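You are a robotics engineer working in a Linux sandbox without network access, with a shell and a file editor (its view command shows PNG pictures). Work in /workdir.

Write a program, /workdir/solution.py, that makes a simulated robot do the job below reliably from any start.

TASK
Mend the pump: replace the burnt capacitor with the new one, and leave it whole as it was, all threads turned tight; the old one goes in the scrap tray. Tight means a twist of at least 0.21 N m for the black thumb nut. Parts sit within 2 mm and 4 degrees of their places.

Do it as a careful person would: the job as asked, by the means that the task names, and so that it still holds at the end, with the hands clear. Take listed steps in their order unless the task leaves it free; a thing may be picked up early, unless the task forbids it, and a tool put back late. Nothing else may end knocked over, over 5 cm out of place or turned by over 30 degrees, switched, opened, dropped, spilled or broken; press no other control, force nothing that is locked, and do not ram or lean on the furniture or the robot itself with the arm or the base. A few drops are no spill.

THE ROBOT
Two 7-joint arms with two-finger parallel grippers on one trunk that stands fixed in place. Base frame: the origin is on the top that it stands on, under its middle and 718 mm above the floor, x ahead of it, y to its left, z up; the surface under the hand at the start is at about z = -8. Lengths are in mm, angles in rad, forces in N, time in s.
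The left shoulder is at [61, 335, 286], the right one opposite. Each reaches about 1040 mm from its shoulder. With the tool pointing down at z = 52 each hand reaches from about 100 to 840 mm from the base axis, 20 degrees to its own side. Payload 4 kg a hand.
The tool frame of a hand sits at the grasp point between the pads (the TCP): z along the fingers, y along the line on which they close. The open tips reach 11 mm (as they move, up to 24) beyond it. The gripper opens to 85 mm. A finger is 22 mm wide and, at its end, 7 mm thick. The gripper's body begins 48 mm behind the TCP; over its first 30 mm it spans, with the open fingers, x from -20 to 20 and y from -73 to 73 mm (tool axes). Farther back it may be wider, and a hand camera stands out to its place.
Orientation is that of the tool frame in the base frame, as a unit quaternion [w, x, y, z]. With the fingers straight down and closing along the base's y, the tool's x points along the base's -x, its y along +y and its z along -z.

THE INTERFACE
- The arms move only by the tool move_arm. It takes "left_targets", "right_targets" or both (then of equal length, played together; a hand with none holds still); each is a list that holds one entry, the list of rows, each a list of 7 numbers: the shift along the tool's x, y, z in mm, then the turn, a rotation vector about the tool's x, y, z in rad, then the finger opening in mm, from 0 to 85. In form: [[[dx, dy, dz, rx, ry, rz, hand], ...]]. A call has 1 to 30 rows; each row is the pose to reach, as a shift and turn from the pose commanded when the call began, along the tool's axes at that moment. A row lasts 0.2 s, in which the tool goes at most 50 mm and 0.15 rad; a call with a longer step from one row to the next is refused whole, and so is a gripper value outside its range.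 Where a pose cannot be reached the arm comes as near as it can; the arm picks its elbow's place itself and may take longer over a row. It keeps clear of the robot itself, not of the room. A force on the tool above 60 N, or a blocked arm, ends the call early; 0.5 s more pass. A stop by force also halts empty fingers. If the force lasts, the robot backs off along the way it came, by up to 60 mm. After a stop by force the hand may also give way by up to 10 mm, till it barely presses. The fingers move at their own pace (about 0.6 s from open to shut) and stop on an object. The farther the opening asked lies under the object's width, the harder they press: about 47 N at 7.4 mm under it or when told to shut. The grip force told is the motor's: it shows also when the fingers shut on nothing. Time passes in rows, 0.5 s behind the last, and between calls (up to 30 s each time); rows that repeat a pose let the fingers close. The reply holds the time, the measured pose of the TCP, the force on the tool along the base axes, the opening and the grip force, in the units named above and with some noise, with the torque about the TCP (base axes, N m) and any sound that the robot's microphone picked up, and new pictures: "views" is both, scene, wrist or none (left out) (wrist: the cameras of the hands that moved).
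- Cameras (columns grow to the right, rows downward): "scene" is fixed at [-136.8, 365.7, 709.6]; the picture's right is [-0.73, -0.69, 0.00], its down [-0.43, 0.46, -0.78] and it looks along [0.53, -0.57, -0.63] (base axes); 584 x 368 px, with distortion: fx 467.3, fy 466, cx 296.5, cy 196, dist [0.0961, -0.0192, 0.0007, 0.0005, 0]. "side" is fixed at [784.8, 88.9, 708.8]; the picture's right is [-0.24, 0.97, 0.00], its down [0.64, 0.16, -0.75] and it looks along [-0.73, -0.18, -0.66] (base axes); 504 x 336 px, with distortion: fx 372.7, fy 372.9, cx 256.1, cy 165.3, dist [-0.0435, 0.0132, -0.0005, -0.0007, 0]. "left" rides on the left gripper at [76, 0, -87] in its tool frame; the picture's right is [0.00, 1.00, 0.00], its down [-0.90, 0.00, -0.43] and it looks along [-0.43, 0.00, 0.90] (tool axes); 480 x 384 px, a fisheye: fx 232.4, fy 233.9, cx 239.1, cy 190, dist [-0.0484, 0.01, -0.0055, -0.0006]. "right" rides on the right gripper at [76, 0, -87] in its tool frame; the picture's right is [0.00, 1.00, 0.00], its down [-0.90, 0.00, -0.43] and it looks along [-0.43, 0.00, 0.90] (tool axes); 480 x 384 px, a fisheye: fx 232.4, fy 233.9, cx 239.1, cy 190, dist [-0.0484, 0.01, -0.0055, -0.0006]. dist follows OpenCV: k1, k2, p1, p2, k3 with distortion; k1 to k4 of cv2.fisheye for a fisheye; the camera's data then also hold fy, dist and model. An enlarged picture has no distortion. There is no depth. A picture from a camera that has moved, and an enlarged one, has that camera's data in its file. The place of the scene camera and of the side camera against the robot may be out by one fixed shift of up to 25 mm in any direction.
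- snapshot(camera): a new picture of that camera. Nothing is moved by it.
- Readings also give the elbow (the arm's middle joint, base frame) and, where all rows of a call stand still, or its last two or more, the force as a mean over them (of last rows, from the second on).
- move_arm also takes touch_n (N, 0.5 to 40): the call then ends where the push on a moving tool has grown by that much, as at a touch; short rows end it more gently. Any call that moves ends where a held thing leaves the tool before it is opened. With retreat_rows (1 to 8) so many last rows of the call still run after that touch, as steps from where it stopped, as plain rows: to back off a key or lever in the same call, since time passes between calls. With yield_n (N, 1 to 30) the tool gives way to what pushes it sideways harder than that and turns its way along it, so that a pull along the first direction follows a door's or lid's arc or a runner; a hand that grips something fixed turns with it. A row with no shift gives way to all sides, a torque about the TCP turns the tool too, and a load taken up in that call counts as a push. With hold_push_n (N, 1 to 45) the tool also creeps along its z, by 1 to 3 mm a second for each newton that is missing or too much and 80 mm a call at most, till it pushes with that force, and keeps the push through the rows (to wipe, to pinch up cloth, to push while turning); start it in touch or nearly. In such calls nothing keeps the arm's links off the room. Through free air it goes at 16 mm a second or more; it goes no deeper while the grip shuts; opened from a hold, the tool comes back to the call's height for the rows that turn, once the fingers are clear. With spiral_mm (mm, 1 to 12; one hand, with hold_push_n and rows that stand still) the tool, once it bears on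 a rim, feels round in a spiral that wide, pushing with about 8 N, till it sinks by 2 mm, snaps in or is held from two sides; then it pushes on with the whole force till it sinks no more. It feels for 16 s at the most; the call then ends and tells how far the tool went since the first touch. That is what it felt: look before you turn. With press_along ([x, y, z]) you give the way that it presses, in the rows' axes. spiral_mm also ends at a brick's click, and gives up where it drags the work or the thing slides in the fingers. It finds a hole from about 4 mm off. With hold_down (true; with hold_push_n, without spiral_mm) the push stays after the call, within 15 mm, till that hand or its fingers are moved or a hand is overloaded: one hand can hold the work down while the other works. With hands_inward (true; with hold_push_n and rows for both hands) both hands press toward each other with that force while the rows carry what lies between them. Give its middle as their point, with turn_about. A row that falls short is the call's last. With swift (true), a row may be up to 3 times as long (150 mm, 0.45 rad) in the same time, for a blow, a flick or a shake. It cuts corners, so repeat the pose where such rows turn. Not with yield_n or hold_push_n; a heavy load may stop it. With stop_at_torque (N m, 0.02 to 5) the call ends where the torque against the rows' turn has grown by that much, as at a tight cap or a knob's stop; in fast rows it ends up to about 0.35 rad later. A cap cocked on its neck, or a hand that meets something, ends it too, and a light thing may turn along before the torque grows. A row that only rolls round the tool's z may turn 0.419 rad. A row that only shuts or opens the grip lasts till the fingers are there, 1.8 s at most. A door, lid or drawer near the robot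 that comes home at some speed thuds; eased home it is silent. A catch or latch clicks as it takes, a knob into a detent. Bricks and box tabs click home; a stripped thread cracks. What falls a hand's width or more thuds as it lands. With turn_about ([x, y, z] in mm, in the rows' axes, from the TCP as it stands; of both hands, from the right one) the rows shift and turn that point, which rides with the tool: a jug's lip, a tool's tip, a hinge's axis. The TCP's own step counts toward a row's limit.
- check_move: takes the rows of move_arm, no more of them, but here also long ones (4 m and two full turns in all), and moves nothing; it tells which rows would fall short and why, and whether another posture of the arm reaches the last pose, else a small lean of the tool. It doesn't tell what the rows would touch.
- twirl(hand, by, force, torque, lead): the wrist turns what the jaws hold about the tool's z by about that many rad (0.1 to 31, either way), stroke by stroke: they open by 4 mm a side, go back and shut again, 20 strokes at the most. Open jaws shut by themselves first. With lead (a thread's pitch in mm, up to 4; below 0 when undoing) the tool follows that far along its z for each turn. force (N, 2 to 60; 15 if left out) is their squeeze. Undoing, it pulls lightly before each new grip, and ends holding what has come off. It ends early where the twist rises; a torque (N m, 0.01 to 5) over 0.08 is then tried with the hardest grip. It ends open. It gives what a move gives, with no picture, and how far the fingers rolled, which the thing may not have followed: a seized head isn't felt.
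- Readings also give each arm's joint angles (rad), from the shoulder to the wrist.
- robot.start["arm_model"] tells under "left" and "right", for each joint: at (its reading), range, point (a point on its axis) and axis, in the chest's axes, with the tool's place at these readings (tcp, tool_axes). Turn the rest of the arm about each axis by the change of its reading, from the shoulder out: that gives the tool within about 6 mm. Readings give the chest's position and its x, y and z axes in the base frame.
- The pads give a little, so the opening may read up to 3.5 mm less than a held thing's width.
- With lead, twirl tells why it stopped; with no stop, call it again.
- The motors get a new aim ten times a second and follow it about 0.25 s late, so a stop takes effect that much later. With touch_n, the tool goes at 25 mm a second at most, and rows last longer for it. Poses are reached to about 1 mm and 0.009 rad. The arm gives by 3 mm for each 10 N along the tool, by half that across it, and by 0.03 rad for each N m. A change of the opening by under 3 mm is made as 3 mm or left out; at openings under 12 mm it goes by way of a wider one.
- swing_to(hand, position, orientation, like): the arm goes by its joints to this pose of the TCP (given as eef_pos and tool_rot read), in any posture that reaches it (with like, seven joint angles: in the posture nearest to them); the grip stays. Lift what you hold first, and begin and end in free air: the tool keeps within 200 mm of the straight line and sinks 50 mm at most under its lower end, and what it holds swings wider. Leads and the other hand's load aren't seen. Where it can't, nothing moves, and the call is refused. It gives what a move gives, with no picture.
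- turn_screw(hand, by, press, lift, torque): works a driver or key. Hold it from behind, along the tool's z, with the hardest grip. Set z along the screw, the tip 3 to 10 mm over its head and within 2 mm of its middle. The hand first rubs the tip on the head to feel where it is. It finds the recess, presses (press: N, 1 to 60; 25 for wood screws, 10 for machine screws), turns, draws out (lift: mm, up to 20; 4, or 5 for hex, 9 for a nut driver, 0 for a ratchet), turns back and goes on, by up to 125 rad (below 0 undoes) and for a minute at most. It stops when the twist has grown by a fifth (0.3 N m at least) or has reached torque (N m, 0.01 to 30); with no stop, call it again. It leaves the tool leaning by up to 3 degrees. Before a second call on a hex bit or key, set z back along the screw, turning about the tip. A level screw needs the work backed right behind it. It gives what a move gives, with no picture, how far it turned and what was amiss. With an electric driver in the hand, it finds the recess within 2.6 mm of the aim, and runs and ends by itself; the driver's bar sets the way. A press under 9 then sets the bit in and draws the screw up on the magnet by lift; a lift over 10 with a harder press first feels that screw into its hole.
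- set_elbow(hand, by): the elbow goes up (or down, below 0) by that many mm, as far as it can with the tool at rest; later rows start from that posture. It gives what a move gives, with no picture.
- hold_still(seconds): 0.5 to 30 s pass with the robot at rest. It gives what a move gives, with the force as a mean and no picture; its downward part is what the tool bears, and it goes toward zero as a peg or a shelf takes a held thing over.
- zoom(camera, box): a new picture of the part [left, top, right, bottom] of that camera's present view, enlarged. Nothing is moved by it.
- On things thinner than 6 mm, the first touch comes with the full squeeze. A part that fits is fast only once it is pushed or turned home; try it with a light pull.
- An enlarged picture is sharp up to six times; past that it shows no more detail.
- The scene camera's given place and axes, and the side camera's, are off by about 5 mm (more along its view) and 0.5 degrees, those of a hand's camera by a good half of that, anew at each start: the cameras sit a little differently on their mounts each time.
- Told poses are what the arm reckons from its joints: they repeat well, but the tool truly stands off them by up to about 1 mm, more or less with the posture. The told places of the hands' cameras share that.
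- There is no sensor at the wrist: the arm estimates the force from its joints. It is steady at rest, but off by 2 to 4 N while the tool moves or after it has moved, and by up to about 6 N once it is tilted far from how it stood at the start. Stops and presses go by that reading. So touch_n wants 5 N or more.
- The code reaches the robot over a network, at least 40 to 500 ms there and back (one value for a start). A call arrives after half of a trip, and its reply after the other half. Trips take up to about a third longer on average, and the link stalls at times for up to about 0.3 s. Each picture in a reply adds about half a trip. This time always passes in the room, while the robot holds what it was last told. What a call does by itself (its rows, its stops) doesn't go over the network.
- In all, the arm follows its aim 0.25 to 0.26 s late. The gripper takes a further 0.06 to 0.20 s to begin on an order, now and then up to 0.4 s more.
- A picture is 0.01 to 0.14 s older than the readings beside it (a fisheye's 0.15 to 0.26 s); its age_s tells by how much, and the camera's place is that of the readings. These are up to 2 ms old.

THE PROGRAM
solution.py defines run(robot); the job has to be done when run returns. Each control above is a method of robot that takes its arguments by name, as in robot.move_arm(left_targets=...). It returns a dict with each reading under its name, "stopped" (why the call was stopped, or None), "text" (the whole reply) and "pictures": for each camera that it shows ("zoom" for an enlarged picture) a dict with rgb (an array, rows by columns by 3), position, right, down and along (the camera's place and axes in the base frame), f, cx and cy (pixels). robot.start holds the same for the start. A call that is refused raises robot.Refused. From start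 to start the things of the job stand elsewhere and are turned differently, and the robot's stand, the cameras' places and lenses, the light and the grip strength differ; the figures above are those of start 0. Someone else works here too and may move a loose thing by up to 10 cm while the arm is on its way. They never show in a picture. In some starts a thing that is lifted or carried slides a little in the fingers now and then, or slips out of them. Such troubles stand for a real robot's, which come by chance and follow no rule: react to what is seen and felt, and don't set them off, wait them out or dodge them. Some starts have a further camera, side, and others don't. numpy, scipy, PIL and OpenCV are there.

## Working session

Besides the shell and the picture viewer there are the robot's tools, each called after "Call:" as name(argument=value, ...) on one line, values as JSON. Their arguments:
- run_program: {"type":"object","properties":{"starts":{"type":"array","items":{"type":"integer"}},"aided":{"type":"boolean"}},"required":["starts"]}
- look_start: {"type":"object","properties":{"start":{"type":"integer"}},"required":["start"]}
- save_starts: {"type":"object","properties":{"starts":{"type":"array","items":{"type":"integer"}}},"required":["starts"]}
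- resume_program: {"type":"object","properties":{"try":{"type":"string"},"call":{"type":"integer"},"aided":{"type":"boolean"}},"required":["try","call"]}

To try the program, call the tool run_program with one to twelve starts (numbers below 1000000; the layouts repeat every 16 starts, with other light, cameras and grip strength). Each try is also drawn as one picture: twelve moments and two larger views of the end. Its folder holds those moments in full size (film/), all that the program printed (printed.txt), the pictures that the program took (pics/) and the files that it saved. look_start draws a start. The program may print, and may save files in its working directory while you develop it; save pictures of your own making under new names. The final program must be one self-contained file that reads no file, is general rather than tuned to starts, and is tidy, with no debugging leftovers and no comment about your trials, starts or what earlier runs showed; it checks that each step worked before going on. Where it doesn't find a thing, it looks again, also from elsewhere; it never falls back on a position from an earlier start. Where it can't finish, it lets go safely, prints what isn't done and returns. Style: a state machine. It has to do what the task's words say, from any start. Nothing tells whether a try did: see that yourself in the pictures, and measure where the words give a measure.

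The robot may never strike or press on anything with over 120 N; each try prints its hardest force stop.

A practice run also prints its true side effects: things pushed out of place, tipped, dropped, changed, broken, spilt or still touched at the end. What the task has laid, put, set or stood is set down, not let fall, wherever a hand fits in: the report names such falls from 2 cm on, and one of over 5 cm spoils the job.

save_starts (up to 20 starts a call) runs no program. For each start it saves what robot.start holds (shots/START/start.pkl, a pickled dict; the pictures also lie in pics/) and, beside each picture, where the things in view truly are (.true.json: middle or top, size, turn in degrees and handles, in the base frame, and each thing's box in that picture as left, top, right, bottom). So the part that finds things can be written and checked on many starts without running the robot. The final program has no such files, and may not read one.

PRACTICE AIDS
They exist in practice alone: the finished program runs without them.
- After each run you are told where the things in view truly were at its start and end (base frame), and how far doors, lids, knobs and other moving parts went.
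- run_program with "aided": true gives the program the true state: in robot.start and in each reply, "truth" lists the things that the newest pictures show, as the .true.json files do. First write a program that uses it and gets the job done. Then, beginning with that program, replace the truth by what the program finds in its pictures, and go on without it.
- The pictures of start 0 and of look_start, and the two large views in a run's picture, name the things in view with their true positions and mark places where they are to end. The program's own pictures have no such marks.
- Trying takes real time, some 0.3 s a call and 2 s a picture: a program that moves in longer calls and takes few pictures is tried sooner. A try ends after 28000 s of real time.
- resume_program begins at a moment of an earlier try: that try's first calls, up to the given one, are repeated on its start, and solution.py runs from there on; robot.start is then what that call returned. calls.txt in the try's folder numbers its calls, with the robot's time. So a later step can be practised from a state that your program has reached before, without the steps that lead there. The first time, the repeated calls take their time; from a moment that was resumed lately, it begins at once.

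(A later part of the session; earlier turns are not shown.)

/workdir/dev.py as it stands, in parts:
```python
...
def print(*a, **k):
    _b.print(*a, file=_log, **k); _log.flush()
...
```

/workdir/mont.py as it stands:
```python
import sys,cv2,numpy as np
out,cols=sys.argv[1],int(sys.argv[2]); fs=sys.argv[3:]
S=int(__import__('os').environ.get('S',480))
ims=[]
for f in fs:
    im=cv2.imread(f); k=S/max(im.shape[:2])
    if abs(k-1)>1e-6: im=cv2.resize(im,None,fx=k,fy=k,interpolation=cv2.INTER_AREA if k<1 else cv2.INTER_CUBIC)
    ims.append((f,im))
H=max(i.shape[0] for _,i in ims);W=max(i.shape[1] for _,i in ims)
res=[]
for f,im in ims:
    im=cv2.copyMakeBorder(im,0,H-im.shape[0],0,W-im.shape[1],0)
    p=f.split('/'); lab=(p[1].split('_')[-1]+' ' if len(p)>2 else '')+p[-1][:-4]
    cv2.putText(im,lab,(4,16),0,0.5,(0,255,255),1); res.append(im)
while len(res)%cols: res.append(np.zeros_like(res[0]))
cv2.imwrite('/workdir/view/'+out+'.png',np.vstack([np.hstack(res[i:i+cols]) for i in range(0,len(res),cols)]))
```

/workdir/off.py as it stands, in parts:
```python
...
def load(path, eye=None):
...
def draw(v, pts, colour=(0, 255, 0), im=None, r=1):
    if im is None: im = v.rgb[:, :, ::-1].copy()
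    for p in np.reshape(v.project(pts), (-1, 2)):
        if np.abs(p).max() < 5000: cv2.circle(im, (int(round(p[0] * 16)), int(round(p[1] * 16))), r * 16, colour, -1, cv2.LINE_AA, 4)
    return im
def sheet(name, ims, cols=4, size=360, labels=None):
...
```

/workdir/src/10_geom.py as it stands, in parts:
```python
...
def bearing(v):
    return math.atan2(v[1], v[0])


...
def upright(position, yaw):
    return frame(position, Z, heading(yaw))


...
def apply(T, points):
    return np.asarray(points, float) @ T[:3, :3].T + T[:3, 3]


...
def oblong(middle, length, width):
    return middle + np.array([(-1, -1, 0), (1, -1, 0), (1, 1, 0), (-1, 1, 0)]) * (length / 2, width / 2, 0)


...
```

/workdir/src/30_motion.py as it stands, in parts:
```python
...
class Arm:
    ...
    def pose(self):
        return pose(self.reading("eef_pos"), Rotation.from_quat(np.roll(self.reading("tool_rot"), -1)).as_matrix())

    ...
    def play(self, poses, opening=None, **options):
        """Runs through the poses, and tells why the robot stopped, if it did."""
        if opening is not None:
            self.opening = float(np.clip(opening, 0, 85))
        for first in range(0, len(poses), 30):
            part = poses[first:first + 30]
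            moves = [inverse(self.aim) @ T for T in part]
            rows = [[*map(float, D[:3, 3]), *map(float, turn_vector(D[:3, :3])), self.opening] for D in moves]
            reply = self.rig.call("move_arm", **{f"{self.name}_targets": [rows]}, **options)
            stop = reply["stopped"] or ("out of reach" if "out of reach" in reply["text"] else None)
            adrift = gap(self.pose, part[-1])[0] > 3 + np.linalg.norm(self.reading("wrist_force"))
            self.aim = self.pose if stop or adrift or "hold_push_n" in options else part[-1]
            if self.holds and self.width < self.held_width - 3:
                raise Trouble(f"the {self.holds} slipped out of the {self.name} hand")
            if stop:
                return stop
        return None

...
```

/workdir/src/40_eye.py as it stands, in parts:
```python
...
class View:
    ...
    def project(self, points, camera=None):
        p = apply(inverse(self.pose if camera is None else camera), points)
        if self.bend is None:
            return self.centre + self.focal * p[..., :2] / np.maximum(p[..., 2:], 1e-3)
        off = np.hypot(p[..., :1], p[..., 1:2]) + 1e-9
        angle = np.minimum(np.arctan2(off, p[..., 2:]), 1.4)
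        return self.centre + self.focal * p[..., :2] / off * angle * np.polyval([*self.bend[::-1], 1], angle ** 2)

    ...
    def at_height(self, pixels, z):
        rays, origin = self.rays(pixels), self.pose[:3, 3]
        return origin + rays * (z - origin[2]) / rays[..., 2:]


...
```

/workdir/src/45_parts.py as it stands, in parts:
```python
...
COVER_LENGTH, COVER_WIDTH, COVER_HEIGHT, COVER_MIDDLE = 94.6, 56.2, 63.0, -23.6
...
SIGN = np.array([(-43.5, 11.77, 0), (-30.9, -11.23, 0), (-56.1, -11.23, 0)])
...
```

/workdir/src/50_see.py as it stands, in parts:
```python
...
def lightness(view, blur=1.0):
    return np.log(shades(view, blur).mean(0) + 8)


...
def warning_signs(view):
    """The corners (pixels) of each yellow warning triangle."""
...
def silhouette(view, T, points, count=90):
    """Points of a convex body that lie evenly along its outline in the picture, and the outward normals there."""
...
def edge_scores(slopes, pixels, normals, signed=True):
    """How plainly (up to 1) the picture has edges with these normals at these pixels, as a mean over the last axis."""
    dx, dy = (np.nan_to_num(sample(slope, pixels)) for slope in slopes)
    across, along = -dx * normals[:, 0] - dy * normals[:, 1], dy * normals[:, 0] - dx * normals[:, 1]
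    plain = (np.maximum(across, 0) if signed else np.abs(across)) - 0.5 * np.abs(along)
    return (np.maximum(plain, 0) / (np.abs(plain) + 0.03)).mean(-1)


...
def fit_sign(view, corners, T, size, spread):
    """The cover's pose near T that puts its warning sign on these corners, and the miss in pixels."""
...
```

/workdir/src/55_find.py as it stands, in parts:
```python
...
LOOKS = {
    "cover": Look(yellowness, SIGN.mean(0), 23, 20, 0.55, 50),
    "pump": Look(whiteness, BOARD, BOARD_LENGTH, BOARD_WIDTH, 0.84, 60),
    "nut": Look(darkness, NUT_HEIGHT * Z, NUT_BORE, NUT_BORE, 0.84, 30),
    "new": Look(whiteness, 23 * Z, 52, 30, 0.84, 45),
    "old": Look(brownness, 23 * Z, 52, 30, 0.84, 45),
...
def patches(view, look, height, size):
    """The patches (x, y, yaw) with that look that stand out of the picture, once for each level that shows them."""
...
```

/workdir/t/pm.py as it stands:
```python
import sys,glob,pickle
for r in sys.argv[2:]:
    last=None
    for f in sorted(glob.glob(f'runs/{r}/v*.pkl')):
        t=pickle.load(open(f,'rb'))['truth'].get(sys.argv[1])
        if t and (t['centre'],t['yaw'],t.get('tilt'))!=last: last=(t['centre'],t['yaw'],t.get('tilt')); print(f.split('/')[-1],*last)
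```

View /workdir/runs/023_start68/film.png

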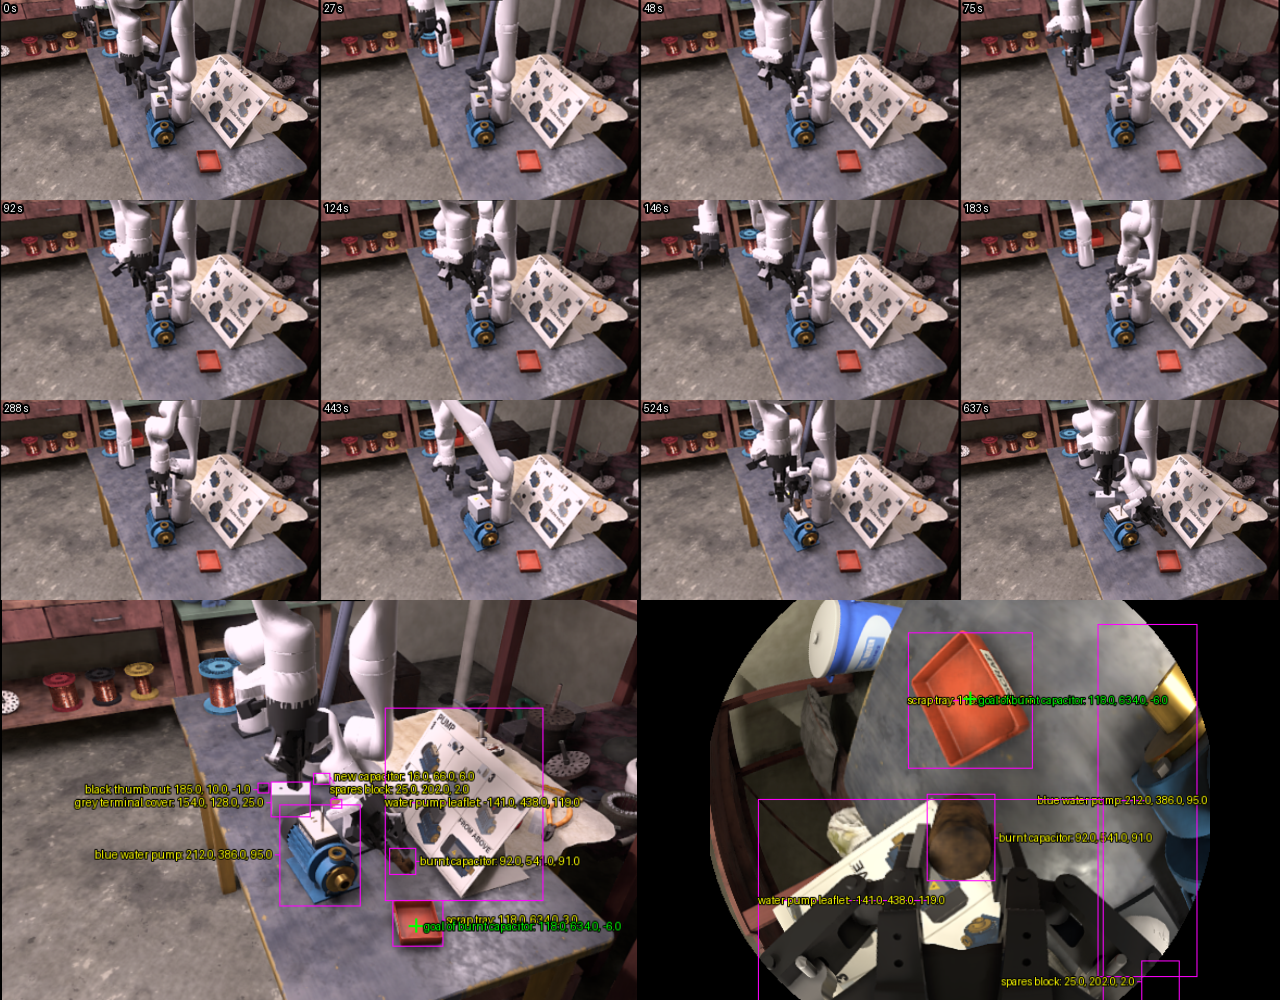

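```bash
cd /workdir && sed -n '1,29p;120,280p' runs/023_start68/log.txt | sed -E 's/move_arm //; s/stopped in row/ST/; s/the force on the tool changed by as much as was asked.*//; s/ M=\[[^]]*\]//' | grep -v "place \(stud\|old\|nut\)" | cut -c1-250; python3 t/pm.py 'blue water pump' 023_start68
```

```text
== survey #0 t=0.0 main=left size=1.000 table=0.0 cpu=0
  #1 left n=2  t=1.0 p=[379.9, 560.7, 420.3] q=[-0.21, 0.2, 0.56, 1.29, -0.11, 1.68, -2.4] F=[-1.5, -0.3, -0.6] w=85.1/0.1 
  #2 right n=6  t=3.0 p=[260.4, -130.3, 419.5] q=[0.78, -0.07, 0.0, 1.57, 0.0, 1.65, 2.36] F=[-0.1, -0.2, 1.7] w=85.1/0.2 
  picture v003_survey_fr
  #4 right n=14  t=6.6 p=[298.0, -83.6, 423.6] q=[0.77, 0.07, -0.04, 1.41, 0.0, 1.66, 0.69] F=[0.7, -0.1, 1.3] w=85.1/0.1 
  #5 right n=13  t=9.8 p=[330.2, -40.2, 420.3] q=[0.92, 0.2, 0.15, 1.27, -0.03, 1.68, -0.79] F=[-0.2, 1.3, 0.1] w=85.1/0.1 
  picture v006_survey_fr
  #7 right n=4  t=11.4 p=[229.6, -140.9, 420.4] q=[0.77, 0.04, 0.19, 1.52, -0.21, 1.87, -0.62] F=[-0.3, 0.6, 1.2] w=85.1/0.0 
  picture v008_survey_fr
  #9 right n=13  t=15.0 p=[379.8, -560.2, 419.7] q=[-0.1, 0.22, 0.7, 1.3, -0.14, 1.68, 0.78] F=[0.8, 0.9, 0.2] w=85.1/0.1 
  #10 swing_to right n=0  t=17.6 p=[380.0, -560.2, 419.8] q=[-0.6, 0.2, 0.04, 1.27, -0.0, 1.67, 0.64] F=[0.2, 1.9, 0.0] w=85.1/0.1 
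  picture v011_survey_fr
  #12 left n=13  t=21.0 p=[413.1, 419.5, 423.1] q=[-0.05, 0.12, 0.23, 1.36, -0.02, 1.66, -1.18] F=[-1.6, 1.6, -0.5] w=85.1/0.1 
  #13 left n=12  t=24.1 p=[395.9, 297.4, 423.6] q=[0.08, 0.06, -0.01, 1.43, 0.0, 1.66, -0.02] F=[-0.8, 0.6, -0.8] w=85.1/0.0 
  #14 left n=12  t=27.1 p=[339.7, 196.6, 422.9] q=[0.23, -0.0, -0.21, 1.49, 0.0, 1.65, 1.18] F=[-0.3, 1.4, -0.3] w=85.1/0.1 
  #15 left n=12  t=30.1 p=[259.4, 130.4, 420.2] q=[0.41, -0.07, -0.34, 1.56, -0.02, 1.65, 2.4] F=[-1.2, 0.7, -0.5] w=85.1/0.2 
  picture v016_survey_fl
  #17 left n=14  t=33.7 p=[297.5, 82.3, 424.2] q=[0.47, 0.09, -0.38, 1.4, 0.03, 1.66, 0.64] F=[-1.2, 1.5, -1.4] w=85.1/0.0 
  #18 left n=13  t=36.9 p=[329.7, 39.8, 420.1] q=[0.64, 0.21, -0.25, 1.26, 0.05, 1.67, -0.87] F=[-2.1, 1.2, -0.8] w=85.1/0.0 
  picture v019_survey_fl
  #20 left n=4  t=38.5 p=[230.0, 140.7, 420.2] q=[0.43, 0.05, -0.18, 1.5, -0.2, 1.87, -0.64] F=[-0.9, 0.6, -0.3] w=85.1/0.1 
  picture v021_survey_fl
  #22 left n=13  t=42.0 p=[379.6, 560.5, 419.2] q=[-0.38, 0.2, 0.33, 1.28, -0.06, 1.68, 0.7] F=[0.0, 0.7, -1.0] w=85.1/0.0 
  picture v023_survey_fl
  #24 left n=8  t=45.0 p=[190.2, 343.7, 407.8] q=[-0.09, -0.44, 0.01, 1.85, 0.0, 1.73, 0.62] F=[-1.0, 1.1, -0.8] w=85.1/0.0 
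  picture v025_survey_zl
!! TROUBLE survey the pump is nowhere to be seen ['survey', 'find_pump']
survey: the pump is nowhere to be seen
== recover #25 t=45.0 main=left size=1.000 table=-5.0 cpu=1
== unscrew #99 t=189.0 main=left size=1.085 table=-8.8 cpu=10
  #100 left n=11  t=192.3 p=[196.5, 394.9, 401.5] q=[0.35, -0.47, 0.36, 1.86, 0.16, 1.72, -1.08] F=[-0.7, 1.1, -2.6] w=85.1/0.1 
  #101 swing_to left n=0  t=195.1 p=[196.6, 394.4, 400.9] q=[-0.45, -0.39, 0.0, 1.85, 0.0, 1.68, -0.64] F=[-2.1, 0.9, -0.9] w=85.1/0.0 
  #102 left n=11  t=197.9 p=[198.0, 379.3, 364.3] q=[-0.01, -0.42, 0.18, 1.98, 0.07, 1.58, 0.36] F=[-2.0, 1.2, 0.6] w=85.1/0.1 
  #103 left n=11  t=200.7 p=[193.2, 355.2, 305.0] q=[0.42, -0.48, 0.31, 2.18, 0.14, 1.42, 1.21] F=[-0.6, 0.7, -0.3] w=85.1/0.1 
  #104 swing_to left n=0  t=203.0 p=[193.2, 354.9, 304.8] q=[-0.16, -0.43, 0.02, 2.17, 0.01, 1.4, 1.54] F=[-1.5, 0.7, -0.9] w=85.1/0.1 
  picture v105_unscrew_zl
  picture v106_unscrew_zl
    fit nut 1 found 0.68 moved [ 0.02 -0.33 -0.38] turned [  0.02  -0.07 -29.58]
  #107 left n=2  t=205.0 p=[207.0, 382.8, 265.6] q=[-0.17, -0.34, 0.13, 2.26, 0.04, 1.22, 1.64] F=[-1.8, 0.8, -0.7] w=45.3/0.1 
  #108 left n=1  t=205.8 p=[206.9, 382.6, 265.8] q=[-0.17, -0.35, 0.12, 2.26, 0.04, 1.22, 1.63] F=[-1.8, 0.8, -0.6] w=45.3/0.0 
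  #109 left n=2  t=206.8 p=[207.8, 384.1, 266.1] q=[-0.17, -0.34, 0.13, 2.26, 0.04, 1.22, 1.64] F=[-2.0, 0.8, -0.6] w=45.3/0.0 
  #110 left n=2  t=207.8 p=[207.9, 384.1, 266.1] q=[-0.17, -0.34, 0.12, 2.26, 0.05, 1.22, 1.63] F=[-2.1, 0.8, -0.9] w=45.3/0.1 
  #111 left n=11 {'touch_n': 10.0} t=210.7 p=[207.8, 382.9, 215.1] q=[-0.16, -0.27, 0.14, 2.4, 0.04, 1.01, 1.64] F=[-1.0, 1.6, -0.4] w=45.3/0.0 
  #112 twirl left n=0 {'by': -25.0, 'force': 25.0, 'lead': -1.0, 'torque': 0.7} t=287.9 p=[207.3, 383.6, 217.9] q=[-0.88, -0.29, -0.39, 2.38, -0.11, 1.03, -2.27] F=[-1.0, 0.8, 0.0] w=46.5/0.0 fingers rolled: -16.755 | strokes: 6
  #113 twirl left n=0 {'by': -25.0, 'force': 25.0, 'lead': -1.0, 'torque': 0.7} t=373.3 p=[215.9, 387.4, 223.1] q=[-2.78, -1.2, -0.53, 2.35, -0.52, 1.92, -2.6] F=[-1.2, 2.5, -1.0] w=45.5/0.1 fingers rolled: -10.332 | strokes: 7
  #114 left n=1  t=374.3 p=[215.9, 387.6, 223.3] q=[-2.78, -1.2, -0.53, 2.35, -0.52, 1.92, -2.6] F=[-1.1, 2.5, -1.0] w=49.7/0.1 
  #115 left n=2  t=375.0 p=[215.9, 387.6, 223.3] q=[-2.78, -1.2, -0.53, 2.35, -0.52, 1.92, -2.6] F=[-1.2, 2.3, -1.0] w=49.7/0.2 stops so far: 1 | ST 1 (left hand): the arm was blocked (arm near the robot's body); the commanded pose is now the measure
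!! TROUBLE unscrew the left arm stopped short: ST 1 (left hand): the arm was blocked (arm near the robot's body); the commanded pose is now the measured one ['unscrew', 'turn_nut', 'leave_nut', 'advance', 'go']
   place pump [207.48 383.39 189.49] x [ 0.31  0.95 -0.  ] z [0. 0. 1.]
   place cover [207.48 383.39 189.49] x [ 0.31  0.95 -0.  ] z [0. 0. 1.]
unscrew: the left arm stopped short: ST 1 (left hand): the arm was blocked (arm near the robot's body); the commanded pose is now the measured one
== recover #115 t=375.0 main=left size=1.085 table=-8.8 cpu=11
  #116 left n=5  t=376.9 p=[215.3, 388.2, 248.0] q=[-2.72, -1.13, -0.53, 2.28, -0.5, 1.92, -2.69] F=[-1.1, 1.0, -2.5] w=49.7/0.0 stops so far: 1
  #117 left n=4  t=378.3 p=[215.5, 368.2, 247.8] q=[-2.59, -1.12, -0.52, 2.3, -0.49, 1.9, -2.8] F=[-0.2, 1.1, -1.4] w=49.7/0.1 stops so far: 1
  #118 left n=5  t=379.9 p=[215.6, 347.8, 248.1] q=[-2.48, -1.13, -0.49, 2.3, -0.47, 1.91, -2.89] F=[-1.2, 1.6, -0.5] w=49.7/0.2 stops so far: 1
  #119 left n=5  t=381.6 p=[215.7, 328.0, 248.2] q=[-2.41, -1.15, -0.46, 2.3, -0.45, 1.94, -2.95] F=[-1.2, 2.3, -0.7] w=49.7/0.0 stops so far: 1
== unscrew #119 t=381.6 main=left size=1.085 table=-8.8 cpu=11
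  #120 left n=13  t=385.0 p=[217.8, 373.8, 342.8] q=[-1.88, -0.68, -0.6, 2.01, -0.38, 1.71, -2.1] F=[-0.6, 0.8, -1.5] w=49.7/0.0 stops so far: 1
  #121 left n=13  t=388.2 p=[194.1, 397.4, 404.0] q=[-1.2, -0.44, -0.33, 1.83, -0.14, 1.73, -0.97] F=[-1.9, 0.6, 0.2] w=49.7/0.0 stops so far: 1
  #122 swing_to left n=0  t=390.9 p=[194.2, 396.8, 405.0] q=[-0.5, -0.39, -0.01, 1.84, -0.0, 1.7, -1.36] F=[-2.8, 1.0, -0.7] w=49.7/0.1 stops so far: 1
  #123 left n=13  t=394.1 p=[202.3, 376.1, 329.8] q=[0.06, -0.42, 0.21, 2.08, 0.08, 1.47, -0.02] F=[-1.8, 0.9, 0.3] w=49.7/0.0 stops so far: 1
  #124 left n=12  t=397.1 p=[192.8, 354.3, 264.6] q=[0.61, -0.49, 0.42, 2.3, 0.2, 1.29, 1.08] F=[-1.2, 0.1, -1.0] w=49.7/0.1 stops so far: 1
  #125 swing_to left n=0  t=399.9 p=[192.8, 354.9, 264.7] q=[-0.16, -0.4, 0.02, 2.29, 0.01, 1.25, 1.54] F=[-2.1, 0.8, -2.1] w=49.7/0.0 stops so far: 1
  picture v126_unscrew_zl
  picture v127_unscrew_zl
    fit nut 1 found 0.42 moved [-0.83 -0.08  2.44] turned [-0.24 -0.3   4.71]
  #128 left n=2  t=401.9 p=[214.7, 398.8, 268.9] q=[-0.24, -0.31, 0.13, 2.23, 0.04, 1.22, 1.48] F=[-1.6, 0.3, -1.1] w=44.9/0.1 stops so far: 1
  #129 left n=1  t=402.7 p=[214.6, 398.6, 268.9] q=[-0.24, -0.31, 0.13, 2.23, 0.04, 1.22, 1.48] F=[-1.8, 0.3, -0.9] w=44.9/0.1 stops so far: 1
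  #130 left n=11 {'touch_n': 10.0} t=405.6 p=[214.7, 398.5, 217.7] q=[-0.24, -0.24, 0.14, 2.37, 0.04, 1.01, 1.48] F=[-1.8, 1.8, 0.8] w=44.9/0.1 stops so far: 1
  #131 twirl left n=0 {'by': -25.0, 'force': 25.0, 'lead': -1.0, 'torque': 0.7} t=419.2 p=[214.0, 397.8, 224.3] q=[-1.93, -0.57, -0.85, 2.33, -0.44, 1.24, -2.97] F=[-2.1, 0.8, -0.5] w=31.3/42.9 stops so far: 1 | fingers rolled: -5.411 | strokes: 2 | 
  #132 left n=1  t=420.0 p=[213.8, 397.6, 249.3] q=[-1.99, -0.64, -0.78, 2.26, -0.44, 1.38, -2.88] F=[-2.2, 1.5, -1.8] w=31.3/43.3 stops so far: 1
  picture v133_unscrew_zl
    fit nut 1 found 0.60 moved [ 1.26 -0.01 -3.87] turned [ 0.06 -0.51  6.18]
    fit nut 1 found 0.28 moved [ 3.73  1.05 -1.88] turned [-3.16  3.19  6.36]
    fit nut 1 found 0.58 moved [ 4.14  0.09 -3.7 ] turned [-0.9  -9.36  7.76]
    fit nut 1 found 0.56 moved [-1.71 -0.1  -3.68] turned [0.75 8.98 5.7 ]
    fit nut 1 found 0.34 moved [-6.59  1.06 -2.41] turned [ -8.56  25.73 -19.32]
    fit nut 1 found 0.60 moved [ 0.21 -0.07 -0.2 ] turned [ 0.25 -0.26 -0.07]
   place pump [214.5  398.53 189.7 ] x [0.08 1.   0.  ] z [-0. -0.  1.]
   place cover [214.5  398.53 189.7 ] x [0.08 1.   0.  ] z [-0. -0.  1.]
== park_nut #133 t=420.0 main=left size=1.085 table=-8.8 cpu=18
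  #134 left n=11  t=430.0 p=[278.4, 326.7, 233.2] q=[-1.67, -0.53, -1.07, 2.21, -0.49, 1.25, -2.15] F=[-2.5, 2.1, -1.1] w=31.3/43.5 stops so far: 1
  #135 swing_to left n=0  t=435.0 p=[278.4, 325.8, 232.9] q=[-0.02, -0.12, -0.03, 2.23, -0.0, 1.03, -3.0] F=[-0.9, 0.8, -1.2] w=31.3/43.2 stops so far: 1
  #136 left n=11  t=437.8 p=[300.5, 214.9, 207.6] q=[0.22, 0.05, -0.22, 2.17, 0.01, 0.93, -2.13] F=[-2.0, 2.0, -2.0] w=31.3/43.3 stops so far: 1
  #137 left n=11  t=440.6 p=[260.4, 90.0, 172.8] q=[0.45, 0.24, -0.5, 2.11, 0.15, 0.83, -1.42] F=[-1.7, 0.8, -1.7] w=31.3/43.2 stops so far: 1
  #138 left n=10  t=443.2 p=[183.0, 8.8, 58.6] q=[0.8, 0.6, -0.55, 2.15, 0.59, 0.55, -1.16] F=[-1.0, 1.8, -1.2] w=31.3/43.1 stops so far: 1
  #139 left n=8 {'touch_n': 10.0} t=445.4 p=[184.1, 9.1, 21.6] q=[0.88, 0.68, -0.44, 2.18, 0.67, 0.43, -1.22] F=[-0.8, 0.6, -0.5] w=31.3/43.6 stops so far: 1
  #140 left n=16 {'touch_n': 7.0} t=448.1 p=[184.6, 9.2, 14.2] q=[0.89, 0.69, -0.41, 2.18, 0.69, 0.4, -1.23] F=[-1.5, 1.0, 0.4] w=31.3/42.9 stops so far: 1 | ST 10 (left hand): 
  #141 left n=1  t=449.3 p=[184.5, 9.2, 14.1] q=[0.89, 0.69, -0.41, 2.18, 0.69, 0.4, -1.23] F=[-1.3, 0.7, -0.6] w=42.8/0.2 stops so far: 1
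  #142 left n=2  t=450.4 p=[183.8, 9.8, 64.7] q=[0.79, 0.58, -0.55, 2.15, 0.56, 0.56, -1.12] F=[-0.7, 0.3, -1.6] w=42.8/0.1 stops so far: 1
== take_cover #142 t=450.4 main=left size=1.085 table=-8.8 cpu=19
  #143 left n=9  t=452.8 p=[301.4, 223.2, 176.6] q=[-0.17, 0.21, -0.53, 2.16, -0.01, 0.91, -0.77] F=[-1.9, 1.2, -1.6] w=42.8/0.0 stops so far: 1
  #144 left n=9  t=455.3 p=[212.9, 361.3, 264.9] q=[-0.73, -0.16, -0.01, 2.21, -0.26, 1.35, -0.69] F=[-2.1, 0.2, -0.5] w=42.8/0.1 stops so far: 1
  picture v145_take_cover_zl
  #146 left n=2  t=456.6 p=[211.4, 396.5, 223.0] q=[-0.77, -0.03, 0.06, 2.26, -0.23, 1.2, -0.55] F=[-1.6, 1.2, 0.1] w=74.8/0.0 stops so far: 1
  #147 left n=1  t=457.4 p=[211.2, 396.1, 223.0] q=[-0.77, -0.03, 0.06, 2.26, -0.23, 1.2, -0.55] F=[-1.7, 1.0, 0.0] w=74.8/0.0 stops so far: 1
  #148 left n=2  t=458.4 p=[213.9, 395.3, 224.6] q=[-0.76, -0.04, 0.05, 2.26, -0.23, 1.2, -0.56] F=[-1.6, 2.1, -0.8] w=74.8/0.1 stops so far: 1
  #149 left n=11 {'touch_n': 10.0} t=461.2 p=[212.1, 377.4, 177.5] q=[-0.73, 0.04, 0.04, 2.39, -0.28, 1.0, -0.54] F=[-1.5, 0.7, 0.0] w=74.8/0.0 stops so far: 1
  #150 left n=1  t=462.9 p=[212.1, 377.6, 177.7] q=[-0.73, 0.04, 0.04, 2.39, -0.28, 1.0, -0.54] F=[-1.4, 0.6, 0.0] w=61.6/26.0 stops so far: 1
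  #151 left n=4  t=464.3 p=[212.4, 378.3, 190.3] q=[-0.73, 0.0, 0.04, 2.37, -0.26, 1.05, -0.56] F=[-3.0, 0.3, -2.5] w=61.6/25.5 stops so far: 1
  #152 left n=7  t=466.4 p=[212.1, 378.0, 272.0] q=[-0.72, -0.15, 0.04, 2.18, -0.23, 1.38, -0.66] F=[-1.7, 0.6, -2.1] w=61.6/25.6 stops so far: 1
   place pump [213.8  397.44 190.2 ] x [0.08 1.   0.  ] z [-0. -0.  1.]
   place cover [213.8  397.44 190.2 ] x [0.08 1.   0.  ] z [-0. -0.  1.]
== park_cover #152 t=466.4 main=left size=1.085 table=-8.8 cpu=19
  #153 left n=9  t=469.7 p=[245.7, 244.6, 216.4] q=[-0.23, 0.11, -0.41, 2.15, -0.16, 1.18, -0.51] F=[-1.1, 2.0, -1.9] w=61.6/25.8 stops so far: 1
  #154 left n=9  t=472.2 p=[157.5, 124.5, 91.6] q=[0.44, 0.55, -0.66, 2.23, 0.2, 0.78, -0.72] F=[-1.8, 1.5, -1.1] w=61.6/25.8 stops so far: 1
  #155 swing_to left n=0  t=474.7 p=[159.2, 124.1, 92.2] q=[0.94, 0.45, 0.0, 2.24, -0.19, 0.79, -0.25] F=[-1.9, 3.1, -2.6] w=61.6/25.5 stops so far: 1
  #156 left n=8 {'touch_n': 10.0} t=476.9 p=[158.0, 124.4, 54.9] q=[0.92, 0.55, -0.01, 2.26, -0.22, 0.66, -0.22] F=[-0.4, 2.4, -1.5] w=61.6/25.9 stops so far: 1
  #157 left n=15 {'touch_n': 7.0} t=479.6 p=[158.6, 124.6, 46.8] q=[0.92, 0.58, -0.02, 2.27, -0.22, 0.63, -0.21] F=[-0.5, 1.7, 0.7] w=61.6/25.9 stops so far: 1 | ST 11 (left hand): 
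  #158 left n=1  t=481.1 p=[158.7, 124.6, 46.7] q=[0.91, 0.58, -0.02, 2.26, -0.22, 0.64, -0.21] F=[-0.7, 2.0, -0.7] w=73.6/0.2 stops so far: 1
  #159 left n=2  t=482.1 p=[159.6, 125.3, 96.8] q=[0.92, 0.44, -0.0, 2.23, -0.19, 0.81, -0.25] F=[-1.1, 3.1, -2.3] w=73.6/0.1 stops so far: 1
   place cover [175.83 114.63  59.31] x [ 0.87 -0.5   0.  ] z [-0. -0.  1.]
== pull_old #159 t=482.1 main=left size=1.085 table=-8.8 cpu=20
  #160 left n=10  t=486.0 p=[212.0, 352.1, 236.8] q=[0.29, -0.33, 0.3, 2.35, 0.1, 1.12, 1.6] F=[-0.5, 1.3, -0.5] w=85.1/0.0 stops so far: 1
  picture v161_pull_old_zl
    fit board 1 found 0.50 moved [-0.25 -0.53  0.06] turned [ 0.   -0.    0.22]
  #162 left n=1  t=487.9 p=[212.2, 352.2, 232.3] q=[0.29, -0.32, 0.31, 2.36, 0.1, 1.1, 1.6] F=[-0.6, 2.2, -0.3] w=44.4/0.0 stops so far: 1
  #163 left n=1  t=488.8 p=[212.2, 352.2, 232.4] q=[0.29, -0.32, 0.31, 2.36, 0.1, 1.1, 1.6] F=[-0.9, 2.2, -0.6] w=44.4/0.0 stops so far: 1
  #164 left n=2  t=489.8 p=[209.9, 351.1, 233.0] q=[0.29, -0.34, 0.29, 2.37, 0.11, 1.1, 1.59] F=[-1.2, 2.3, -1.0] w=44.4/0.0 stops so far: 1
  #165 left n=10 {'touch_n': 10.0} t=492.4 p=[209.6, 351.2, 182.9] q=[0.29, -0.23, 0.35, 2.5, 0.1, 0.87, 1.62] F=[-1.4, 2.1, 0.0] w=44.4/0.1 stops so far: 1
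  #166 left n=1  t=494.1 p=[209.6, 351.2, 183.1] q=[0.29, -0.23, 0.35, 2.5, 0.1, 0.87, 1.62] F=[-2.2, 1.9, 0.6] w=32.4/43.6 stops so far: 1
  #167 right n=1  t=496.3 p=[380.1, -560.0, 419.9] q=[-0.22, 0.2, 0.54, 1.29, -0.1, 1.68, -1.88] F=[-0.6, 1.2, 0.7] w=0.0/35.2 stops so far: 1
!! TROUBLE pull_old the right hand finds no room there ['pull_old', 'hold_down', 'press_approaches', 'ranked']
   place pump [213.55 396.91 190.26] x [0.08 1.   0.  ] z [-0. -0.  1.]
pull_old: the right hand finds no room there
== recover #167 t=496.3 main=left size=1.085 table=-8.8 cpu=21
  #168 left n=1  t=497.7 p=[209.6, 351.2, 183.1] q=[0.29, -0.23, 0.35, 2.5, 0.1, 0.87, 1.62] F=[-1.3, 2.0, -0.1] w=44.9/0.2 stops so far: 1
  #169 left n=5  t=499.3 p=[209.9, 351.3, 207.6] q=[0.29, -0.29, 0.32, 2.43, 0.11, 0.99, 1.6] F=[-2.1, 1.4, -1.5] w=44.9/0.1 stops so far: 1
  #170 left n=5  t=500.9 p=[210.4, 350.6, 232.9] q=[0.29, -0.34, 0.29, 2.36, 0.11, 1.1, 1.58] F=[-2.1, 1.8, -0.9] w=44.9/0.1 stops so far: 1
== pull_old #170 t=500.9 main=right size=1.085 table=-8.8 cpu=21
  #171 left n=9  t=503.4 p=[383.9, 560.8, 418.0] q=[-0.12, 0.23, 0.69, 1.28, -0.14, 1.69, 1.3] F=[-0.5, 0.8, -1.1] w=44.9/0.0 stops so far: 1
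  #172 swing_to left n=0  t=506.0 p=[384.1, 560.4, 418.3] q=[-0.58, 0.21, 0.06, 1.27, -0.01, 1.68, 1.16] F=[-0.9, 1.1, -1.3] w=44.9/0.0 stops so far: 1
  #173 right n=12  t=509.5 p=[560.1, -310.9, 373.4] q=[0.12, 0.41, 0.15, 1.13, -0.07, 1.54, -1.23] F=[0.5, 0.3, 0.4] w=84.9/0.0 stops so far: 1
  #174 right n=12  t=512.5 p=[520.4, 53.4, 311.4] q=[0.6, 0.63, -0.18, 0.98, 0.09, 1.41, -0.62] F=[0.7, 0.1, 0.7] w=84.9/0.1 stops so far: 1
  #175 right n=12  t=515.5 p=[211.2, 336.9, 237.2] q=[1.18, 0.86, -0.42, 0.83, 0.32, 1.3, 0.0] F=[0.6, 0.6, 0.4] w=84.9/0.0 stops so far: 1
  picture v176_pull_old_zr
    fit board 1 found 0.73 moved [-1.85  0.24 -0.06] turned [ 0.   -0.    0.59]
  #177 right n=1  t=517.6 p=[209.5, 337.7, 232.3] q=[1.18, 0.87, -0.43, 0.84, 0.32, 1.28, 0.01] F=[-0.4, 0.8, 1.5] w=44.4/0.1 stops so far: 1
  #178 right n=1  t=518.4 p=[209.5, 337.7, 232.3] q=[1.18, 0.87, -0.43, 0.84, 0.32, 1.28, 0.01] F=[-0.4, 0.8, 1.4] w=44.4/0.1 stops so far: 1
  #179 right n=2  t=519.5 p=[207.7, 337.0, 232.1] q=[1.18, 0.86, -0.43, 0.85, 0.32, 1.28, 0.0] F=[-0.7, 0.3, 1.0] w=44.4/0.0 stops so far: 1
  #180 right n=11 {'touch_n': 10.0} t=522.3 p=[208.2, 347.1, 182.8] q=[1.18, 0.93, -0.44, 0.88, 0.36, 1.2, -0.01] F=[0.1, 1.8, 0.8] w=44.4/0.0 stops so far: 1
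  #181 right n=1  t=523.8 p=[208.9, 347.1, 182.8] q=[1.18, 0.93, -0.44, 0.88, 0.36, 1.2, -0.02] F=[1.6, 1.5, 0.6] w=32.4/44.1 stops so far: 1
  #182 left n=1  t=525.0 p=[384.2, 560.4, 418.1] q=[-0.57, 0.21, 0.06, 1.26, -0.01, 1.68, 1.16] F=[-0.9, 0.9, -1.4] w=0.0/35.3 stops so far: 1
  #183 left n=12  t=528.6 p=[249.8, 428.4, 191.6] q=[-0.78, 0.53, 0.04, 1.92, -0.23, 1.48, 1.4] F=[-1.3, 2.1, -0.2] w=0.0/35.2 stops so far: 1
  #184 left n=1  t=529.4 p=[249.9, 428.3, 191.7] q=[-0.77, 0.53, 0.04, 1.92, -0.23, 1.48, 1.4] F=[-1.4, 1.8, -0.2] w=0.0/35.8 stops so far: 1
  #185 left n=2  t=530.4 p=[249.3, 429.7, 192.1] q=[-0.78, 0.53, 0.04, 1.91, -0.23, 1.48, 1.4] F=[-1.7, 1.5, -0.5] w=0.0/35.6 stops so far: 1
  #186 left n=10 {'touch_n': 12} t=533.0 p=[235.1, 401.1, 159.5] q=[-0.76, 0.55, 0.03, 2.05, -0.25, 1.32, 1.41] F=[-1.2, 2.5, 0.5] w=0.0/35.1 stops so far: 1
  #187 left n=13 {'touch_n': 9} t=536.0 p=[234.8, 400.9, 148.3] q=[-0.76, 0.57, 0.03, 2.05, -0.25, 1.29, 1.41] F=[-1.2, 1.5, 1.6] w=0.0/35.5 stops so far: 1 | ST 12 (left hand): 
  #188 left n=8 {'hold_push_n': 35.0, 'hold_down': True, 'press_along': [0.006152763646322029, -0.71293299724345, 0.7012051660826405]} t=538.2 p=[234.8, 401.1, 148.1] q=[-0.76, 0.58, 0.03, 2.05, -0.26, 1.3, 1.42] F=[-2.9, 6.0, 33.8] w=0.0/35.1 stops 
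  #189 right n=13  t=541.4 p=[208.7, 347.1, 209.0] q=[1.19, 0.92, -0.44, 0.82, 0.36, 1.26, -0.0] F=[1.1, 1.0, -1.2] w=32.4/43.8 heard: pop | stops so far: 1
  #190 left n=3  t=542.6 p=[235.4, 399.6, 147.9] q=[-0.76, 0.57, 0.03, 2.06, -0.26, 1.29, 1.41] F=[-1.7, 2.0, 1.5] w=0.0/35.7 stops so far: 1
  #191 left n=2  t=543.6 p=[249.4, 428.3, 180.1] q=[-0.78, 0.55, 0.04, 1.93, -0.23, 1.44, 1.4] F=[-1.4, 1.0, -1.2] w=0.0/35.8 stops so far: 1
  #192 right n=4  t=545.0 p=[208.4, 347.2, 264.2] q=[1.21, 0.9, -0.44, 0.67, 0.34, 1.43, 0.03] F=[1.3, 0.4, 0.1] w=32.4/44.1 right hand out of reach, approached as far as the arm can: row 4 (row 4: the arm would meet the other arm; short by 5.0 mm an
!! TROUBLE pull_old the right arm stopped short: out of reach ['pull_old', 'rise', 'go']
   place pump [211.7  397.15 190.2 ] x [0.07 1.   0.  ] z [-0. -0.  1.]
pull_old: the right arm stopped short: out of reach
== recover #192 t=545.0 main=right size=1.085 table=-8.8 cpu=23
  #193 left n=4  t=546.5 p=[229.8, 428.5, 180.1] q=[-0.8, 0.52, 0.05, 1.98, -0.21, 1.42, 1.43] F=[-0.7, 2.4, -0.7] w=0.0/35.9 stops so far: 1
  #194 left n=4  t=547.9 p=[209.4, 428.7, 179.6] q=[-0.84, 0.51, 0.06, 2.02, -0.18, 1.4, 1.46] F=[-0.4, 1.7, 0.0] w=0.0/35.3 stops so far: 1
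  #195 left n=4  t=549.3 p=[189.5, 428.1, 180.4] q=[-0.87, 0.48, 0.07, 2.06, -0.16, 1.38, 1.49] F=[-1.0, 1.5, -1.2] w=0.0/35.6 stops so far: 1
  #196 right n=5  t=550.9 p=[228.6, 347.4, 264.2] q=[1.19, 0.92, -0.44, 0.63, 0.34, 1.44, 0.06] F=[0.8, 0.9, 0.5] w=32.4/43.9 stops so far: 1
  picture v197_recover_zr
    fit old 1 found 0.73 moved [1.13 1.12 2.53] turned [-1.08 -1.36 -0.19]
    fit old 1 found 0.44 moved [17.35  0.72  4.13] turned [ -0.6  -15.84  -0.43]
    fit old 1 found 0.73 moved [9.01 1.12 4.3 ] turned [ -1.01 -11.09  -0.32]
    fit old 1 found 0.73 moved [-6.97  1.12  2.2 ] turned [-1.12  8.35 -0.06]
    fit old 1 found 0.73 moved [-22.3    1.12   5.36] turned [-1.13 27.22  0.18]
    fit old 1 found 0.74 moved [-0.02  0.01  0.02] turned [-0.02  0.01 -0.  ]
== scrap_old #197 t=550.9 main=right size=1.085 table=-8.8 cpu=27
  #198 left n=9  t=557.5 p=[380.2, 558.6, 421.5] q=[-0.68, 0.19, -0.07, 1.28, 0.01, 1.67, 1.66] F=[-2.7, 1.5, -0.8] w=0.0/35.4 stops so far: 1
  #199 right n=12  t=561.6 p=[467.9, 4.3, 388.9] q=[0.5, 0.45, -0.32, 1.04, 0.13, 1.54, -0.02] F=[1.7, 1.9, -1.2] w=32.4/44.2 stops so far: 1
  #200 right n=12  t=565.4 p=[292.4, -379.5, 436.4] q=[-0.13, -0.2, 0.07, 1.62, 0.01, 1.69, -0.11] F=[1.2, 1.0, 1.4] w=32.4/44.2 stops so far: 1
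  #201 right n=12  t=569.1 p=[472.8, -152.1, 406.6] q=[0.08, 0.18, -0.19, 1.39, -0.21, 1.38, -0.31] F=[1.7, 0.6, 0.0] w=32.4/43.3 stops so far: 1
  #202 right n=12  t=572.2 p=[405.5, 259.2, 311.3] q=[0.69, 0.68, -0.35, 1.05, -0.19, 1.06, -0.56] F=[1.3, 0.7, 1.2] w=32.4/43.9 stops so far: 1
  #203 right n=12  t=575.9 p=[126.5, 483.8, 171.0] q=[1.18, 1.07, -0.39, 0.83, -0.2, 0.77, -0.66] F=[2.5, 0.8, 0.1] w=32.4/44.3 stops so far: 1
  picture v204_scrap_old_zr
!! TROUBLE scrap_old the right hand finds no room there ['scrap_old', 'ranked']
v003_survey_fr.pkl [204.0, 372.0, 95.0] 72.0 0
v126_unscrew_zl.pkl [212.0, 386.0, 95.0] 86.0 0
```

```bash
cd /workdir && grep -n "place tray" runs/023_start72/log.txt runs/022_start56/log.txt; ls runs/023_start72/v*scrap* runs/023_start72/v*recover*png | head -20; S=330 python3 mont.py a 4 runs/023_start68/v025*.png runs/023_start72/v122*.png $(ls runs/023_start72/v*recover*png | head -9) runs/022_start56/v*scrap_old*.png
```

```text
runs/023_start72/log.txt:30:   place tray [  49.84 -190.9    -5.  ] x [0.82 0.58 0.  ] z [0. 0. 1.]
runs/022_start56/log.txt:33:   place tray [ 15.97 206.63  -5.  ] x [0.01 1.   0.  ] z [0. 0. 1.]
runs/022_start56/log.txt:172:   place tray [ 13.06 204.3   -5.  ] x [0.01 1.   0.  ] z [0. 0. 1.]
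runs/022_start56/log.txt:185:   place tray [ 11.86 202.2   -5.  ] x [0.01 1.   0.  ] z [0. 0. 1.]
runs/023_start72/v122_scrap_old_zl.pkl
runs/023_start72/v122_scrap_old_zl.png
runs/023_start72/v123_recover_zl.png
runs/023_start72/v129_recover_zr.png
runs/023_start72/v131_recover_zr.png
runs/023_start72/v137_recover_zr.png
runs/023_start72/v139_recover_zr.png
runs/023_start72/v141_recover_zr.png
runs/023_start72/v143_recover_zr.png
runs/023_start72/v146_recover_zr.png
runs/023_start72/v150_recover_zr.png
runs/023_start72/v155_recover_zr.png
runs/023_start72/v158_recover_zr.png
runs/023_start72/v165_recover_zr.png
runs/023_start72/v167_recover_zr.png
runs/023_start72/v169_recover_zr.png
runs/023_start72/v170_recover_zl.png
runs/023_start72/v173_recover_zr.png
runs/023_start72/v176_recover_zr.png
runs/023_start72/v179_recover_zr.png
```

View /workdir/view/a.png

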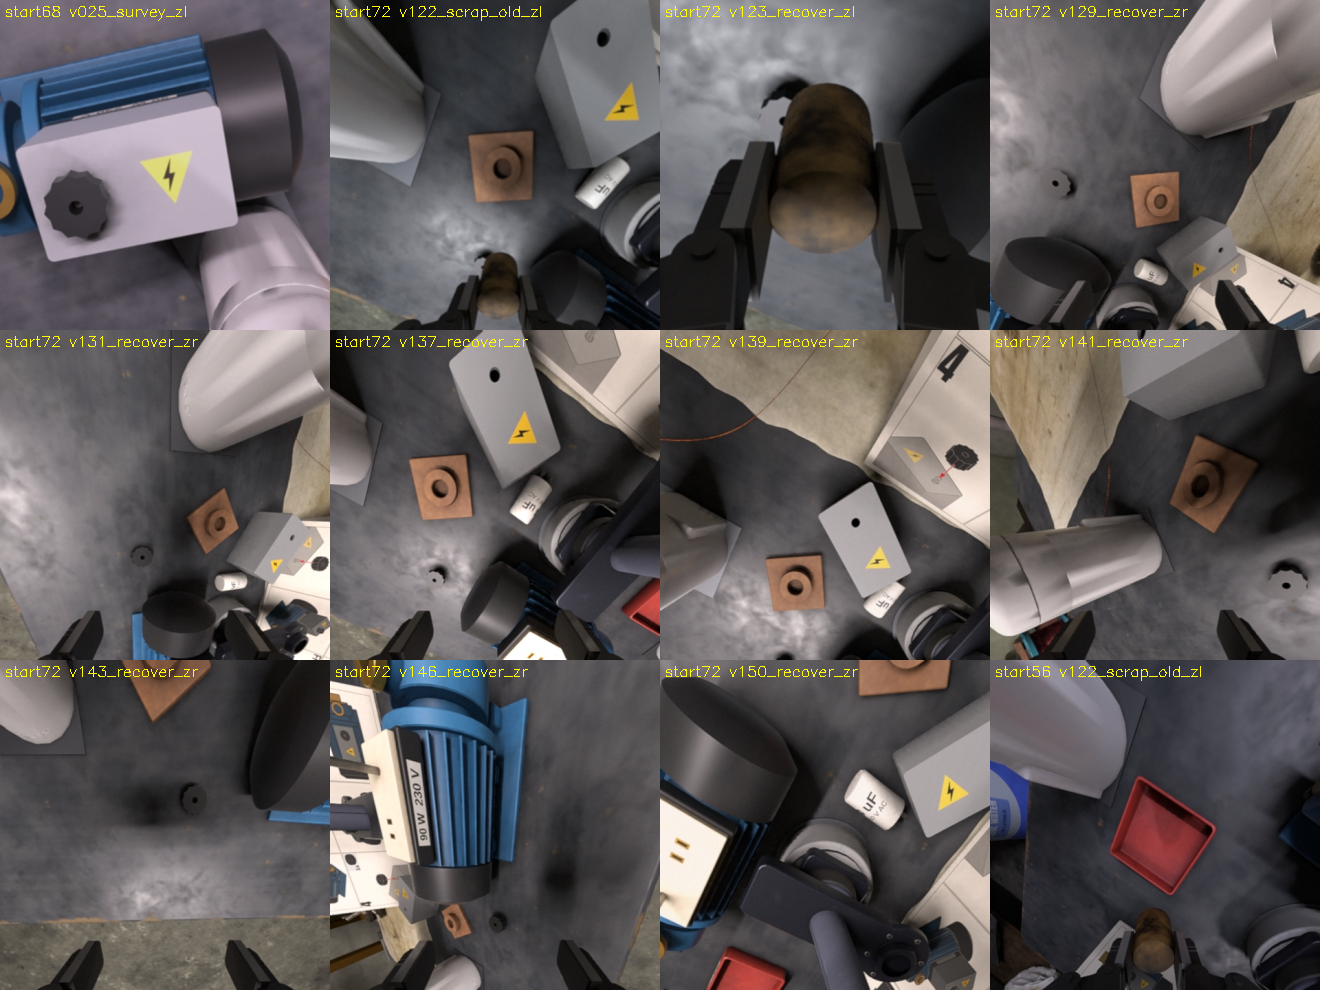

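```bash
cd /workdir && cat > t/s1.py <<'E'
import sys,re; sys.path.insert(0,'/workdir')
from off import *
vs=[load(f) for f in sorted(glob.glob('runs/023_start72/v*survey_f*.png'))]
ims=[]
for v in vs:
    p=patches(v,LOOKS['tray'],16,1.0); print(v.path[-14:],len(p),np.round(p[:,:2]).tolist())
    ims.append(draw(v,[[15,203,21]],r=2))
sheet('a',ims,3,440)
v=load('runs/023_start68/v025_survey_zl')
print(warning_signs(v))
slopes = np.gradient(lightness(v, 2.5))[::-1]; size=1;height=178
top = size * oblong(COVER_MIDDLE * X, COVER_LENGTH, COVER_WIDTH)
for corners in (np.roll(corners, k, 0) for corners in warning_signs(v) for k in range(3)):
    places = v.at_height(corners, height)
    T = upright(places.mean(0), bearing(places[1] - places[2])) @ pose(-SIGN.mean(0) * size)
    T, miss = fit_sign(v, corners, T, size, np.array([30, 30, 8, 0.004, 0.004, 0.5]))
    points, normals = silhouette(v, T, top)
    print(miss,T[:3,3],edge_scores(slopes, v.project(apply(T, points)), normals, signed=False))
E
python3 t/s1.py
```

```text
v003_survey_fr 19 [[37.0, -194.0], [5.0, 204.0], [5.0, 204.0], [5.0, 204.0], [6.0, 204.0], [5.0, 204.0], [5.0, 204.0], [5.0, 204.0], [5.0, 203.0], [5.0, 203.0], [6.0, 203.0], [5.0, 203.0], [5.0, 202.0], [5.0, 202.0], [5.0, 202.0], [5.0, 202.0], [4.0, 202.0], [4.0, 202.0], [5.0, 201.0]]
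v006_survey_fr 2 [[56.0, -189.0], [56.0, -189.0]]
v008_survey_fr 14 [[54.0, -192.0], [20.0, 213.0], [20.0, 213.0], [20.0, 213.0], [21.0, 213.0], [20.0, 212.0], [20.0, 213.0], [20.0, 213.0], [20.0, 212.0], [20.0, 212.0], [20.0, 212.0], [20.0, 213.0], [20.0, 213.0], [19.0, 213.0]]
v010_survey_fr 10 [[65.0, -200.0], [190.0, -910.0], [191.0, -911.0], [191.0, -911.0], [190.0, -910.0], [191.0, -911.0], [191.0, -911.0], [190.0, -911.0], [190.0, -911.0], [191.0, -910.0]]
v012_survey_fl 19 [[42.0, -191.0], [19.0, 203.0], [42.0, -191.0], [18.0, 203.0], [17.0, 203.0], [17.0, 203.0], [17.0, 202.0], [16.0, 203.0], [16.0, 203.0], [15.0, 202.0], [16.0, 202.0], [16.0, 202.0], [15.0, 203.0], [14.0, 202.0], [15.0, 202.0], [15.0, 202.0], [14.0, 203.0], [14.0, 202.0], [12.0, 202.0]]
v015_survey_fl 14 [[14.0, 212.0], [15.0, 211.0], [16.0, 212.0], [16.0, 211.0], [15.0, 211.0], [15.0, 211.0], [16.0, 211.0], [16.0, 211.0], [16.0, 211.0], [15.0, 211.0], [16.0, 211.0], [16.0, 211.0], [17.0, 211.0], [17.0, 212.0]]
v017_survey_fl 19 [[47.0, -183.0], [47.0, -183.0], [15.0, 212.0], [14.0, 212.0], [16.0, 211.0], [16.0, 212.0], [15.0, 212.0], [16.0, 211.0], [15.0, 211.0], [16.0, 212.0], [15.0, 212.0], [15.0, 211.0], [16.0, 211.0], [16.0, 212.0], [16.0, 211.0], [17.0, 211.0], [16.0, 212.0], [16.0, 211.0], [16.0, 211.0]]
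v019_survey_fl 0 []
[array([[200.48, 232.89],
       [278.22, 223.93],
       [254.96, 295.93]], dtype=float32)]
4.299256397395769 [228.92 307.3  207.96] 0.08280359409712798
4.912211530910862 [209.75 380.44 208.22] 0.39228561498453257
7.2209533710411 [155.85 327.42 207.4 ] 0.2270568022190564
```

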